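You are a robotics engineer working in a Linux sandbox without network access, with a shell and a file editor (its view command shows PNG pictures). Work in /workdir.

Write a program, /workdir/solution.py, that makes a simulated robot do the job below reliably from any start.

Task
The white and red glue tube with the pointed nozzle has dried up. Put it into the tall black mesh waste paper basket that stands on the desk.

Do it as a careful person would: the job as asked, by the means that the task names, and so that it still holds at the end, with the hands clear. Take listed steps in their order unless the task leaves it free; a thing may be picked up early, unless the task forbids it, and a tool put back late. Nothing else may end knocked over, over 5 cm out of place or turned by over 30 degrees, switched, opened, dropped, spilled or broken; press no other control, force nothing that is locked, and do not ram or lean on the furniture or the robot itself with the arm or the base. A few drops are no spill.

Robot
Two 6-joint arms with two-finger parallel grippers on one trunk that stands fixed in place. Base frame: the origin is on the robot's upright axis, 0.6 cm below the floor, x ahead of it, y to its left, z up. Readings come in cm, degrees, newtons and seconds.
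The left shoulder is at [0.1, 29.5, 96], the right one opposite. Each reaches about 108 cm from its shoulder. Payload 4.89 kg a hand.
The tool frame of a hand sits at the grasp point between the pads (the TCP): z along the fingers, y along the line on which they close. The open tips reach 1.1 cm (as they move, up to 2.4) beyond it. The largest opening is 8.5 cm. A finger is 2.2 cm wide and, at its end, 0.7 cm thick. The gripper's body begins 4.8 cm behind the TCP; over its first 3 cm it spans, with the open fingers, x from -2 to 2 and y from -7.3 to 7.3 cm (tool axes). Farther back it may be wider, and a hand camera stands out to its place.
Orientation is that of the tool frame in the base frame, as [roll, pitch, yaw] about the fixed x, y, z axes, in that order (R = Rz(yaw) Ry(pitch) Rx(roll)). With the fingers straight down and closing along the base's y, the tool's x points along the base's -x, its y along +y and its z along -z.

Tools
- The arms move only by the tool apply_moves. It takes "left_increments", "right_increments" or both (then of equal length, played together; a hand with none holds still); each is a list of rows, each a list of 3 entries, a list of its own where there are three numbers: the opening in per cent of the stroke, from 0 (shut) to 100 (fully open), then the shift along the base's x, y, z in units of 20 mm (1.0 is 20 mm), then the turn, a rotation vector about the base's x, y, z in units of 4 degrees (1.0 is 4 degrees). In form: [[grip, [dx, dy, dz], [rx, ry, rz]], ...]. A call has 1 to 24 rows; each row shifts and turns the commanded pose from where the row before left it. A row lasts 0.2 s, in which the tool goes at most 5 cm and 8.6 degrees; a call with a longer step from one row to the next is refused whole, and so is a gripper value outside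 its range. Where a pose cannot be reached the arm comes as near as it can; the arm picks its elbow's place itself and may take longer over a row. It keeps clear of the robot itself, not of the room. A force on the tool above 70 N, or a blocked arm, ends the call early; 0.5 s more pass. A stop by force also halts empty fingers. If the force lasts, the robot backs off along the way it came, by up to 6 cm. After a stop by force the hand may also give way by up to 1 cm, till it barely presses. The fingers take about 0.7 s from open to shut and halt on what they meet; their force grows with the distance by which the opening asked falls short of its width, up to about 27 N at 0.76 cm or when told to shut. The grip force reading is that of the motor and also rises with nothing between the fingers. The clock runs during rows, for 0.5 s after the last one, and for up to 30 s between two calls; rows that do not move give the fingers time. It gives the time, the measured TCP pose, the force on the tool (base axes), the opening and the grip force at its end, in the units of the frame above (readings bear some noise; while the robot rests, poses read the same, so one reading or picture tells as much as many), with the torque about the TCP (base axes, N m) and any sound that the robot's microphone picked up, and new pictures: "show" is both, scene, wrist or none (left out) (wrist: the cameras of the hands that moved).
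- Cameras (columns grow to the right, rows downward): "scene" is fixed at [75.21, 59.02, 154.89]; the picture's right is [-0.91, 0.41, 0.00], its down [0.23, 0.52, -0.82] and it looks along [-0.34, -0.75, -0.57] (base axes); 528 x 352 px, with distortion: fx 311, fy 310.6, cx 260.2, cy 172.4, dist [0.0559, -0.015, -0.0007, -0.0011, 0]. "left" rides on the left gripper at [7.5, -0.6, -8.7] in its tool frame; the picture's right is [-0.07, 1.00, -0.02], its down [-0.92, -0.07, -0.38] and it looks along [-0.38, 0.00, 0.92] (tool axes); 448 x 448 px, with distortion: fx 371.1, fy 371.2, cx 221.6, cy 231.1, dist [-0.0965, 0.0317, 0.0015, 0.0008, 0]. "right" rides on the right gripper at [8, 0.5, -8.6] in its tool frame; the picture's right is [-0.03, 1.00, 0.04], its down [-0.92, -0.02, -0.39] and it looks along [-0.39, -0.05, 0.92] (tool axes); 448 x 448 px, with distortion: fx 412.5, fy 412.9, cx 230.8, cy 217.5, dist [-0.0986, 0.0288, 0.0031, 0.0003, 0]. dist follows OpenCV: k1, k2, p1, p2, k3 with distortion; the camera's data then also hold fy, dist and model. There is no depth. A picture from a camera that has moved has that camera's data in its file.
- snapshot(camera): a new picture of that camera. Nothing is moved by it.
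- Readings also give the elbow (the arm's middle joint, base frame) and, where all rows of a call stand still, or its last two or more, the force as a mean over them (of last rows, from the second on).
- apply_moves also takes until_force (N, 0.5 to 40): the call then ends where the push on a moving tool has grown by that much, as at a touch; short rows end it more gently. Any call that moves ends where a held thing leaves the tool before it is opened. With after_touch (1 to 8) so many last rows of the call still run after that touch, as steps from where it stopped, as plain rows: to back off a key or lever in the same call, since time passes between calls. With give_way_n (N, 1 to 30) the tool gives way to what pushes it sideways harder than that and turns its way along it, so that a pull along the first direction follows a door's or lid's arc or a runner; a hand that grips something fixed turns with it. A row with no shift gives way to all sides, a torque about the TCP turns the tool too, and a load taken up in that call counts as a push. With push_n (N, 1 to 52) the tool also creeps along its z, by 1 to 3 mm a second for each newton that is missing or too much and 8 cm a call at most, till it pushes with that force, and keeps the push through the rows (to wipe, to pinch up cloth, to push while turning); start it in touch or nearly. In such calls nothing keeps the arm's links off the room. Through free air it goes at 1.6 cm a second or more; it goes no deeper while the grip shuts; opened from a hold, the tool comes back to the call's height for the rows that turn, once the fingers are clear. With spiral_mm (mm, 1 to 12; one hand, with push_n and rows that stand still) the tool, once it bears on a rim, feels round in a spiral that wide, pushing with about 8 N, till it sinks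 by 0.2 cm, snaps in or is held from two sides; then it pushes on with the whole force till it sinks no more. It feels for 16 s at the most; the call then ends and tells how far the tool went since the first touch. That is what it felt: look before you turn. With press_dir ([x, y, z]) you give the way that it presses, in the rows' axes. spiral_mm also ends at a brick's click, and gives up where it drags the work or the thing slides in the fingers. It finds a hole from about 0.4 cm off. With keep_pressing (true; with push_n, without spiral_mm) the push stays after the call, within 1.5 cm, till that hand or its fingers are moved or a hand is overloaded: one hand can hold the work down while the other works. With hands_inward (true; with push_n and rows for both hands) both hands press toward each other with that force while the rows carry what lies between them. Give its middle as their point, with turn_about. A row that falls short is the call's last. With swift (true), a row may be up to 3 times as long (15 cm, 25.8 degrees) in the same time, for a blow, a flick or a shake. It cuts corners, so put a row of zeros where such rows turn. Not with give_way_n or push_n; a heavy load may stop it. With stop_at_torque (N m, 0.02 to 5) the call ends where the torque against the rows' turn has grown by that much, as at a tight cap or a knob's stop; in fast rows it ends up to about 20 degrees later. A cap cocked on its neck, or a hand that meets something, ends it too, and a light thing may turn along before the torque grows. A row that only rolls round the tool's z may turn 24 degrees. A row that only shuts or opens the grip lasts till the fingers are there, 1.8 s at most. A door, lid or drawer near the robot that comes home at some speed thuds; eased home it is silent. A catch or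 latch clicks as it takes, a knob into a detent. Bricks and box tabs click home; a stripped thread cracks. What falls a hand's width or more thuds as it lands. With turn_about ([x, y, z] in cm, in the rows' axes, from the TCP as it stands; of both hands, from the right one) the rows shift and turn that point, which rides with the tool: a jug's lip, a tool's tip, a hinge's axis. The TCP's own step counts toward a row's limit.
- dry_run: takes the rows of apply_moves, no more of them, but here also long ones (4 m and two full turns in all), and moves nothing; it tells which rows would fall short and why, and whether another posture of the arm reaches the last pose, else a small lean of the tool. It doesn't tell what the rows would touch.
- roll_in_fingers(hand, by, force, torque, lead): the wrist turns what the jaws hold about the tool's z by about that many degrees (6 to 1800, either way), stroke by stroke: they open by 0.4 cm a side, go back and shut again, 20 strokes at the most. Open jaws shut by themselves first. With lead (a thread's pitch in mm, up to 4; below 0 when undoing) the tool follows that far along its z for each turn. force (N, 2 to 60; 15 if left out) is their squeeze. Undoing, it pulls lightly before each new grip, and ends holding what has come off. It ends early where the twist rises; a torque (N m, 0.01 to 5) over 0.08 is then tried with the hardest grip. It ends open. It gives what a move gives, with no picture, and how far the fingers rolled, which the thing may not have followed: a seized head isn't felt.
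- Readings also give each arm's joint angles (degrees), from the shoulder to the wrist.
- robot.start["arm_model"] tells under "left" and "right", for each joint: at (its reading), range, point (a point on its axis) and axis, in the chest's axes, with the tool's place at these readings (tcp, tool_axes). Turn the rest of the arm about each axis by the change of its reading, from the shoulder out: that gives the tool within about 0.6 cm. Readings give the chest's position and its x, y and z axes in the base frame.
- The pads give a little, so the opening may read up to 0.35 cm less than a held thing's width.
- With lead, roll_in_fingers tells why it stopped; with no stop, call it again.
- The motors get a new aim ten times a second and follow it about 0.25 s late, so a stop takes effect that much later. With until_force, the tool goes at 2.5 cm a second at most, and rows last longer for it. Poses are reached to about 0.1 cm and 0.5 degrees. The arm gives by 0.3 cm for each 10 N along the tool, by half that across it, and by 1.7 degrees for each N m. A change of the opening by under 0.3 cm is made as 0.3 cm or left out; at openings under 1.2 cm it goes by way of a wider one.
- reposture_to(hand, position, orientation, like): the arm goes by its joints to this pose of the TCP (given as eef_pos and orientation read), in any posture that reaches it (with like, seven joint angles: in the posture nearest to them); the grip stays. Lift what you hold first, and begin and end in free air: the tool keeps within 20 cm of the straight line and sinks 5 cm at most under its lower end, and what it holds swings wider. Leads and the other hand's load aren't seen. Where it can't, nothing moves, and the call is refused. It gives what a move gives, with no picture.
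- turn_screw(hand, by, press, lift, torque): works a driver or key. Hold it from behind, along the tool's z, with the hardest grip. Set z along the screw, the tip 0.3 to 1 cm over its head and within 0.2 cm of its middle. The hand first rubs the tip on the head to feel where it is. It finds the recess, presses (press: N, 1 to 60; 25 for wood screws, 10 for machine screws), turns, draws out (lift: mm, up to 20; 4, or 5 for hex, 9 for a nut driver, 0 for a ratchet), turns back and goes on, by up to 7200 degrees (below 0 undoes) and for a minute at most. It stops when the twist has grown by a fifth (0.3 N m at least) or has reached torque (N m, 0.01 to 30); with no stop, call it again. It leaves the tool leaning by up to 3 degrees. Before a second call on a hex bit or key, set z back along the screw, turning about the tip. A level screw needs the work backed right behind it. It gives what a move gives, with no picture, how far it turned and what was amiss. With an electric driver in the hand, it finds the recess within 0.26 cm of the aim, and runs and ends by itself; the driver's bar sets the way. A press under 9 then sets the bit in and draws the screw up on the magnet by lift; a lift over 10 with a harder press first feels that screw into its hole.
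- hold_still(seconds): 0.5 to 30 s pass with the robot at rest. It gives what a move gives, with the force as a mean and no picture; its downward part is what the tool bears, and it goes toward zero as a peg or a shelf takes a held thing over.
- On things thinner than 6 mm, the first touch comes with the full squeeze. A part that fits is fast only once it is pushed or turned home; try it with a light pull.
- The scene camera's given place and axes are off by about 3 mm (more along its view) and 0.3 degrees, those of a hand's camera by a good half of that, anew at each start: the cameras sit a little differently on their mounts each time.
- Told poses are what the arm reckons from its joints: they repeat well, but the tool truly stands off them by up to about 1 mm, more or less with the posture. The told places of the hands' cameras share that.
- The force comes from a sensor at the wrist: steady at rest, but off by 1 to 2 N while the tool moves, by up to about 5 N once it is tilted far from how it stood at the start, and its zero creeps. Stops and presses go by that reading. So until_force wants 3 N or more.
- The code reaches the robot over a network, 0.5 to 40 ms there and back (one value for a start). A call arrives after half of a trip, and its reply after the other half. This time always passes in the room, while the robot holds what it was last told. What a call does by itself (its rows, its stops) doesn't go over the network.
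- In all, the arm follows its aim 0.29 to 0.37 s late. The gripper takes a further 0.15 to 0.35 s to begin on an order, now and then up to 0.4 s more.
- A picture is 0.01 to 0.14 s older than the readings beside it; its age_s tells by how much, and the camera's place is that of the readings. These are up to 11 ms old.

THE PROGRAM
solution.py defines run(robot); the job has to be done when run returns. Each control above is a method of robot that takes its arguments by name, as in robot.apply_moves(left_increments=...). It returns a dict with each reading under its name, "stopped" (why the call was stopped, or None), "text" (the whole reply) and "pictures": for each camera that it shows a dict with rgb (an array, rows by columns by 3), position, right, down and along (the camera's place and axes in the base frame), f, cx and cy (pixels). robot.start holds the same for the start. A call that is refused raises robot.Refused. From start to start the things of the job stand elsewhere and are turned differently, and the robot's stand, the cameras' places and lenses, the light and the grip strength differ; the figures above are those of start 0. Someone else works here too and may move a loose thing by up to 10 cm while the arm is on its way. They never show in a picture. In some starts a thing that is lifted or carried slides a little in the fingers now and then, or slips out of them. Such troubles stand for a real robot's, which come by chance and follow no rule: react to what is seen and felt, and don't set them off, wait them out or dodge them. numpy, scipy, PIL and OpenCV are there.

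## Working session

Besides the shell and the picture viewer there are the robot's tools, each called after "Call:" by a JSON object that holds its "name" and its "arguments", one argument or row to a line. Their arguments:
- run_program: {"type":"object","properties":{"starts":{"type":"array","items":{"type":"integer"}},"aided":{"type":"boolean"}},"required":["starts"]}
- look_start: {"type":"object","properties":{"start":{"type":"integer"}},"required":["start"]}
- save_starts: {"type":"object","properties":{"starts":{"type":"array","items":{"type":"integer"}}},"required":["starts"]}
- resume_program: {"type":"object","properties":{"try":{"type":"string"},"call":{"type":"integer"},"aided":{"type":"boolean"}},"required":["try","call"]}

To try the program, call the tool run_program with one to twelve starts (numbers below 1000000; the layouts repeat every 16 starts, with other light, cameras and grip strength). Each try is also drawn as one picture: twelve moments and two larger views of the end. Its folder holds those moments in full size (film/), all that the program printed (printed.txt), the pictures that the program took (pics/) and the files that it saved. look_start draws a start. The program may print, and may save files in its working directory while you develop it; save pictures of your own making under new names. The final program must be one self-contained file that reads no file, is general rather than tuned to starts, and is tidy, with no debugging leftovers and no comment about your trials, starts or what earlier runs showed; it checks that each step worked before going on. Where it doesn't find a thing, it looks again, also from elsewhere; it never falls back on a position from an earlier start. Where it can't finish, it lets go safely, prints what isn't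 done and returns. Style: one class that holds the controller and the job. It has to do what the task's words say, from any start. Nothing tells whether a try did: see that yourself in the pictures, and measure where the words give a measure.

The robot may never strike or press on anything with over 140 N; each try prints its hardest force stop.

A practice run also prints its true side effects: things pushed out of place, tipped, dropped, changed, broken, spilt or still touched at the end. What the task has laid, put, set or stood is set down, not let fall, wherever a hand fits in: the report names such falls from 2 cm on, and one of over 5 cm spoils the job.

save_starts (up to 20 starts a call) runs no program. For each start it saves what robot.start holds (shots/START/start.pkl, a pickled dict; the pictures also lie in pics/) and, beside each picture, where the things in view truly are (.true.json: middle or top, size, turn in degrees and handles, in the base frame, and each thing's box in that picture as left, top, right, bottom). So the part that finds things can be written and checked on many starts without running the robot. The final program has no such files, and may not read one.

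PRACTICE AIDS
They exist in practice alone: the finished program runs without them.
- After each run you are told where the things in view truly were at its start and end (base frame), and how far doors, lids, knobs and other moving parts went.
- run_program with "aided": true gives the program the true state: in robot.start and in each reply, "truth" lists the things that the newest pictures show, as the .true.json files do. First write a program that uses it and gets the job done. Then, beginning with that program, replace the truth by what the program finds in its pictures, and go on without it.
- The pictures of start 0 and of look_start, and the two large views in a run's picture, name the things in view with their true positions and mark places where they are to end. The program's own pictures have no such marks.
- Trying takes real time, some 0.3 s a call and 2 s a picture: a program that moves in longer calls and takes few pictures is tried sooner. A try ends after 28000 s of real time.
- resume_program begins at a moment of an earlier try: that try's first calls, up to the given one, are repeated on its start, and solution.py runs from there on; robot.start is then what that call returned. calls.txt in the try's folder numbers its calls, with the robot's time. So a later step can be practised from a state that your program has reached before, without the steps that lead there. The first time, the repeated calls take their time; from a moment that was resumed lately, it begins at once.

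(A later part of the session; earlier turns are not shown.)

```bash
cd /workdir && sed -n 420,749p solution.py
```

```text
                 for before, after in zip(poses, poses[1:])]
        whole = self.send(hand, steps, **options)
        return whole and np.linalg.norm(self.pose(hand)[0] - goal[0]) < 1

    def travel(self, goal, speed=FAST):
        """Go to a pose, over the height of the rim if the straight way is not clear."""
        start, height = self.pose(), self.basket[2] + OVER_RIM
        over_start, over_goal = self.raised(start, height), self.raised(goal, height)
        routes = ([goal], [over_goal, goal], [over_start, goal], [over_start, over_goal, goal],
                  [over_start, self.beside_basket(), over_goal, goal])
        at_ends = min(self.clearance(start), self.clearance(goal))
        for margin, route in itertools.product((3 * MARGIN, MARGIN), routes):
            if self.way_is_clear([start] + route, min(margin, at_ends) - 0.4):
                return all(self.move(pose, speed) for pose in route)
        raise RuntimeError("there is no clear way round the basket")

    def approach(self, goal, speed):
        """Travel to a pose; False if the basket was moved or the tube slipped on the way."""
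        arrived = self.travel(goal, speed)
        blocked = not arrived and "left the tool" not in str(self.state["stopped"])
        if not arrived:
            self.state = self.robot.hold_still(seconds=1)
        if self.basket_moved() or (self.load is not None and not self.holding()):
            return False
        if blocked:
            raise RuntimeError("something is in the arm's way")
        return arrived

    def raised(self, pose, height):
        position, axes = pose
        return position + max(height - position[2], 0) * self.way_up(position), axes

    def rise_to(self, height, speed=CARRY):
        return self.move(self.raised(self.pose(), height), speed)

    def park(self, hand, distance=WATCH_DISTANCE):
        """Put a hand out of the way, high on its own side, with its camera on the basket."""
        yaw = 180 - 65 * SIDE[hand]
        position = self.basket[:3] + distance * self.heading(yaw) + 27 * UP
        self.move((position, self.tool_axes(yaw, distance - 10)), hand=hand)

    def grip(self, opening):
        self.opening[self.hand] = opening
        self.send(self.hand, [(np.zeros(3), Rotation.identity())] * 3)

    def let_go(self):
        self.load = None
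        if self.opening[self.hand] != OPENING:
            self.grip(OPENING)

    def holding(self):
        gap, force = (self.state[f"{self.hand}_finger_{name}"] for name in ("gap", "force"))
        return self.load is not None and force > HOLD_FORCE and 0.8 < gap < 3.4

    # ---------------------------------------------------------------- seeing the tube

    def find_tube(self, view):
        """Try the tube's outline at each red or white spot of the desk; the best (score, tube)."""
        grid = self.desk_grid(0.4) + 0.5 * UP
        angles = np.arange(0, 360, 7.5)
        guesses = []
        for image, blur, places in ((view.red, 1.3, [TUBE_BAND]), (view.white, 2.5, [-3, -1, 1])):
            top = self.sample(view, image, grid)
            seen = np.float32(np.isfinite(top))
            near, wide = (cv2.GaussianBlur(np.nan_to_num(top), (0, 0), sigma)
                          / (cv2.GaussianBlur(seen, (0, 0), sigma) + 1e-6) for sigma in (blur, 6))
            for spot in grid[self.peaks((near - wide) * seen, 0.04, 40)]:
                tubes = np.vstack([np.column_stack([(spot - along * self.heading(angles))[:, :2],
                                                    angles, np.ones_like(angles)])
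                                   for along in places])
                scores = self.rate(self.tube_edges(view, tubes, 0.7), 0.15)
                guesses.append((scores.max(), tubes[scores.argmax()]))
        guesses.sort(key=lambda guess: -guess[0])
        tubes = [self.fit_tube(view, tube) for score, tube in guesses[:8] if score > 0.4]
        rated = [(self.tube_match(view, tube) * self.tube_likeness(view, tube), tube)
                 for tube in tubes]
        return max(rated, key=lambda pair: pair[0], default=(0, None))

    def follow_tube(self, tube, tolerance):
        """The tube as the hand's camera sees it now; None if it is not about where it was."""
        view, = self.look(self.hand)
        seen = self.fit_tube(view, tube)
        if self.tube_match(view, seen) < 0.8:
            score, seen = self.find_tube(view)
            if score < TUBE_POSSIBLE:
                return None
        return seen if np.linalg.norm(seen[:2] - tube[:2]) < tolerance else None

    def fit_tube(self, view, tube):
        """Draw the part of the outline that is in view onto the edges near it."""
        for reach, step in ((0.6, 0.4), (max(0.15, 1.5 * self.pixel_size(view, tube)), 0.16)):
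            in_view = np.isfinite(self.tube_edges(view, tube[None], reach))
            tube = self.climb(
                lambda tubes: self.rate(in_view * self.tube_edges(view, tubes, reach), 0.6),
                tube, step * np.array([1, 1, 10, 0.1]))
        return tube

    def tube_match(self, view, tube):
        """The share of the outline in view that lies on an edge."""
        edges = self.tube_edges(view, tube[None], max(0.3, 2 * self.pixel_size(view, tube)))
        seen = np.isfinite(edges)
        return np.mean(edges[seen] > 0.1) if seen.mean() > 0.4 and 0.8 < tube[3] < 1.25 else 0

    def tube_likeness(self, view, tube):
        """How well a white body of this shape explains the picture; 0 if the colours are wrong."""
        along, across = (grid.ravel() for grid in np.mgrid[-7.6:7.6:0.2, -3:3.1:0.2])
        points = self.tube_points(tube[None], along, across)[0]
        red, warm, white = (self.sample(view, image, points)
                            for image in (view.red, view.warm, view.white))
        outside = np.maximum(abs(across) - self.half_width(along), abs(along) - TUBE_ALONG[-1])
        body = (outside < -0.15) & (along > TUBE_BAND_END)
        band = (outside < -0.15) & ~body
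        if not np.isfinite(red[body | band]).all():
            return 0
        tint = np.percentile(red[body], 30)
        colourless = abs(tint) < 0.3 and abs(np.median(warm[body])) < 0.4
        around = (outside > 0.25) & np.isfinite(white)
        redness = np.percentile(red[band], 85) - max(tint, np.median(red[around]))
        if not colourless or redness < 0.05:
            return 0
        used = body | around
        lighter = np.maximum(white[used], np.median(white[around]))
        return np.corrcoef(lighter, body[used])[0, 1] * min(0.7 + redness, 1)

    def tube_edges(self, view, tubes, reach):
        """The contrast across the outline, point by point, for each of several tubes."""
        side = np.arange(-5.7, 5.9, 0.4)
        end, tip = np.linspace(-1.2, 1.2, 7), np.zeros(3)
        outlines = []
        for outward in (-reach, reach):
            half = np.maximum(self.half_width(side) + outward, 0)
            along = np.r_[side, side, np.full(7, -5.85 - outward), tip + TUBE_ALONG[-1] + outward]
            outlines.append(self.tube_points(tubes, along, np.r_[half, -half, end, tip]))
        band = along < TUBE_BAND_END
        white_inside, white_outside = (self.sample(view, view.white, line) for line in outlines)
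        red_inside, red_outside = (self.sample(view, view.red, line[:, band]) for line in outlines)
        edges = white_inside - white_outside
        edges[:, band] = np.maximum(edges[:, band], red_inside - red_outside)
        return edges

    def tube_points(self, tubes, along, across):
        x, y, angle, size = tubes.T[..., None]
        cos, sin = np.cos(np.radians(angle)), np.sin(np.radians(angle))
        return np.stack([x + size * (along * cos - across * sin),
                         y + size * (along * sin + across * cos),
                         self.desk + size * (TUBE_AXIS_HEIGHT + TUBE_AXIS_SLOPE * along)], -1)

    def pixel_size(self, view, tube):
        return np.linalg.norm(view.position - [tube[0], tube[1], self.desk]) / view.focal[0]

    @staticmethod
    def half_width(along):
        return np.interp(along, TUBE_ALONG, TUBE_HALF_WIDTH)

    # ---------------------------------------------------------------- seeing the basket

    def find_basket(self, views):
        """Seek a dark round foot on the desk with a rim above it; None if there is none."""
        grid = self.desk_grid(1.5)
        everywhere = np.insert(grid.reshape(-1, 3), 3, 13.0, axis=1)
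        scores = self.foot_score(views, everywhere, 1.8, 18).reshape(grid.shape[:2])
        shifts = np.arange(-1.5, 1.6, 0.5)
        offsets = np.array(list(itertools.product(
            shifts, shifts, np.arange(23, 36.1, 0.6), np.arange(-1, 0.7, 0.4))))
        found = []
        for spot in grid[self.peaks(scores, 0.1, 4)]:
            foot = np.r_[spot, 13.0]
            for reach in (0.8, 0.35):
                foot = self.climb(lambda feet: self.foot_score(views, feet, reach, 36),
                                  foot, [reach, reach, 0, reach])
            baskets = foot + offsets
            rims = sum(self.rate(self.rim_line(view, baskets, 0.6, 30), 0.3) for view in views)
            basket = self.fit_basket(views, baskets[rims.argmax()])
            found.append((self.basket_match(views, basket), basket))
        match, basket = max(found, key=lambda pair: pair[0], default=(0, None))
        return basket if match > 0.38 else None

    def fit_basket(self, views, basket, sized=False):
        def on_line(baskets):
            return sum(self.rate(self.rim_line(view, baskets, 0.6, 48), 0.3) for view in views)

        def on_edges(baskets):
            return sum(self.rate(abs(self.rim_edges(view, baskets, 0.15, 90)), 0.6).sum(0)
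                       for view in views)

        shifts = np.arange(-1.6, 1.7, 0.4)
        nearby = basket + np.array(list(itertools.product(shifts, shifts, [0], [0])))
        step = np.array([1, 1, 0, 0] if sized else [1, 1, 1, 0.5])
        basket = self.climb(on_line, nearby[on_line(nearby).argmax()], 0.4 * step)
        return self.climb(on_edges, basket, 0.2 * step)

    def fit_desk(self, views):
        """The desk's height: where the foot stands straight under the rim."""
        x, y, _, radius = self.basket
        foot = np.array([x, y, self.desk, radius])
        for reach in (0.8, 0.25):
            foot = self.climb(lambda feet: self.foot_score(views, feet, reach, 72),
                              foot, [0, 0, reach, reach / 2])
        return foot[2]

    def basket_match(self, views, basket):
        """The share of the rim that shows as a line, in the two views that show it best."""
        lines = [self.rim_line(view, basket[None], 0.35, 90) for view in views]
        shares = [np.mean(line > 0.1) / max(np.isfinite(line).mean(), 0.7) for line in lines]
        return np.mean(sorted(shares)[-2:])

    def rim_edges(self, view, baskets, reach, count):
        """The contrast on either side of the rim, point by point, for each of several baskets."""
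        angles = np.arange(count) * 360 / count
        outward = self.heading(angles)
        ring = (baskets[:, None, :3] - RIM_DROP * UP
                + (baskets[:, None, 3:] - RIM_HALF_WIDTH) * outward)
        sight = view.position - ring.mean(0)
        normal = np.cross(self.heading(angles + 90), sight)
        normal /= np.linalg.norm(normal, axis=1, keepdims=True)
        half = np.hypot(RIM_HALF_WIDTH * (normal * outward).sum(1), RIM_HALF_HEIGHT * normal[:, 2])
        reach = np.maximum(reach, 1.3 * np.linalg.norm(sight, axis=1) / view.focal[0])
        off, on = normal * (half + reach)[:, None], normal * np.maximum(half - reach, 0)[:, None]
        return np.stack([self.sample(view, view.bright, ring + side * off)
                         - self.sample(view, view.bright, ring + side * on) for side in (-1, 1)])

    def rim_line(self, view, baskets, reach, count):
        """How much darker, or how much lighter, the rim is than both of its sides."""
        sides = self.rim_edges(view, baskets, reach, count)
        return np.maximum(sides.min(0), -sides.max(0))

    def foot_score(self, views, feet, reach, count):
        """How well feet (x, y, height of the desk, radius of the rim) stand out from the desk."""
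        outward = self.heading(np.arange(count) * 360 / count)
        ring = feet[:, None, :3] + FOOT_RATIO * feet[:, None, 3:] * outward
        scores = []
        for view in views:
            far_side = ((view.position - ring) * (outward - WALL_FLARE * UP)).sum(-1) < 0
            edge = ring + far_side[..., None] * FOOT_HEIGHT * (UP + WALL_FLARE * outward)
            wood = view.bright + view.warm
            scores.append(self.rate(self.sample(view, wood, edge + reach * outward)
                                    - self.sample(view, wood, edge - reach * outward), 0.6))
        return np.mean(scores, axis=0)

    # ---------------------------------------------------------------- pictures and geometry

    def look(self, *cameras):
        return [self.make_view(self.robot.snapshot(camera=camera)["pictures"][camera])
                for camera in cameras]

    def desk_grid(self, step):
        x, y = np.mgrid[15:95:step, -60:60:step]
        return np.stack([x, y, np.full_like(x, self.desk)], -1)

    @staticmethod
    def make_view(picture):
        """A camera's data and its picture as logarithms, whose differences ignore the lighting."""
        logs = np.log(cv2.GaussianBlur(np.float32(picture["rgb"]), (0, 0), 0.8) + 10)
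        return SimpleNamespace(
            position=np.array(picture["position"], float),
            axes=np.array([picture["right"], picture["down"], picture["along"]], float),
            focal=(picture["f"], picture.get("fy", picture["f"])),
            centre=(picture["cx"], picture["cy"]),
            dist=np.float32(picture.get("dist", np.zeros(5))),
            bright=logs.mean(2), white=logs.min(2) - 0.4 * logs.max(2),
            red=logs[..., 0] - logs[..., 1], warm=logs[..., 0] - logs[..., 2])

    @staticmethod
    def sample(view, image, points):
        """The image's values where points of the room appear in it; NaN outside the picture."""
        local = np.float32((points - view.position) @ view.axes.T)
        depth = np.maximum(local[..., 2], 0.1)
        x, y = local[..., 0] / depth, local[..., 1] / depth
        k1, k2, p1, p2, k3 = view.dist
        r2 = np.minimum(x * x + y * y, 2)
        gain = 1 + r2 * (k1 + r2 * (k2 + r2 * k3))
        (fx, fy), (cx, cy) = view.focal, view.centre
        column = cx + fx * (x * gain + 2 * p1 * x * y + p2 * (r2 + 2 * x * x))
        row = cy + fy * (y * gain + 2 * p2 * x * y + p1 * (r2 + 2 * y * y))
        places = [row, np.where(r2 < 2, column, -9)]
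        return ndimage.map_coordinates(image, places, order=1, cval=np.nan)

    @staticmethod
    def rate(contrasts, full):
        """The mean of contrasts that level off at full; what is out of view counts for nothing."""
        return np.nan_to_num(np.tanh(contrasts / full)).mean(-1)

    @staticmethod
    def peaks(image, floor, count):
        rows, columns = np.nonzero((image == ndimage.maximum_filter(image, 9)) & (image > floor))
        order = np.argsort(-image[rows, columns])[:count]
        return rows[order], columns[order]

    @staticmethod
    def climb(score, start, step):
        """Pattern search for the maximum of a score that rates many rows of parameters at once."""
        best = np.array(start, float)
        pattern = np.array(list(itertools.product(*[(0, -s, s) if s else (0,) for s in step])))
        for scale in (1, 0.5, 0.25):
            for _ in range(8):
                choice = int(np.argmax(score(best + scale * pattern)))
                if choice == 0:
                    break
                best = best + scale * pattern[choice]
        return best

    @staticmethod
    def heading(angle):
        angle = np.radians(angle)
        return np.stack([np.cos(angle), np.sin(angle), np.zeros_like(angle)], -1)

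    @staticmethod
    def tool_axes(yaw, pitch=0, roll=0):
        """Fingers down with the camera on the side of yaw; pitch leans the wrist to that side."""
        return Rotation.from_euler("xyz", [180 + roll, pitch, yaw], degrees=True).as_matrix()

    def coordinates(self, pose):
        """Position, yaw, pitch and roll, with the yaw counted within the range of the wrist."""
        position, axes = pose
        roll, pitch, yaw = Rotation.from_matrix(axes).as_euler("xyz", degrees=True)
        lowest = self.yaw_to_arm(position - self.arms[self.hand].hub_back * axes[:, 2]) - 180
        return np.r_[position, lowest + (yaw - lowest) % 360, pitch, roll % 360 - 180]

    def between(self, start, goal, shares):
        first, last = self.coordinates(start), self.coordinates(goal)
        rows = first + np.outer(shares, last - first)
        return [(row[:3], self.tool_axes(*row[3:])) for row in rows]

    def count_steps(self, start, goal, length, angle):
        change = abs(self.coordinates(goal) - self.coordinates(start))
        return int(max(np.linalg.norm(change[:3]) / length, change[3:].sum() / angle)) + 1


def run(robot):
    GlueTubeJob(robot).run()
```

```bash
cd /workdir && grep -nE "open\(|pickle|imwrite|truth|\.save|np\.load" solution.py; for d in runs/029_* runs/030_*; do echo "$d $(md5sum < $d/solution.py | cut -c1-8) $(cat $d/printed.txt | tr '\n' ' ')"; done
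```

```text
runs/029_start3200 ac3a0d75 Done: the glue tube lies in the waste paper basket. 
runs/029_start3201 ac3a0d75 Done: the glue tube lies in the waste paper basket. 
runs/029_start3202 ac3a0d75 Done: the glue tube lies in the waste paper basket. 
runs/029_start3203 ac3a0d75 Done: the glue tube lies in the waste paper basket. 
runs/029_start3204 ac3a0d75 Done: the glue tube lies in the waste paper basket. 
runs/029_start3205 ac3a0d75 Done: the glue tube lies in the waste paper basket. 
runs/029_start3206 ac3a0d75 Done: the glue tube lies in the waste paper basket. 
runs/029_start3207 ac3a0d75 Done: the glue tube lies in the waste paper basket. 
runs/029_start3212 ac3a0d75 Done: the glue tube lies in the waste paper basket. 
runs/029_start3213 ac3a0d75 Done: the glue tube lies in the waste paper basket. 
runs/029_start3214 ac3a0d75 Done: the glue tube lies in the waste paper basket. 
runs/029_start3215 ac3a0d75 Done: the glue tube lies in the waste paper basket. 
runs/030_start208010 ac3a0d75 Done: the glue tube lies in the waste paper basket. 
runs/030_start3208 ac3a0d75 Done: the glue tube lies in the waste paper basket. 
runs/030_start3209 ac3a0d75 Done: the glue tube lies in the waste paper basket. 
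runs/030_start3210 ac3a0d75 Done: the glue tube lies in the waste paper basket. 
runs/030_start3211 ac3a0d75 Done: the glue tube lies in the waste paper basket. 
runs/030_start336007 ac3a0d75 Done: the glue tube lies in the waste paper basket. 
runs/030_start481612 ac3a0d75 Done: the glue tube lies in the waste paper basket. 
runs/030_start568015 ac3a0d75 Done: the glue tube lies in the waste paper basket. 
runs/030_start644805 ac3a0d75 Done: the glue tube lies in the waste paper basket. 
runs/030_start725613 ac3a0d75 Done: the glue tube lies in the waste paper basket. 
runs/030_start872008 ac3a0d75 Done: the glue tube lies in the waste paper basket. 
runs/030_start96014 ac3a0d75 Done: the glue tube lies in the waste paper basket. 
```

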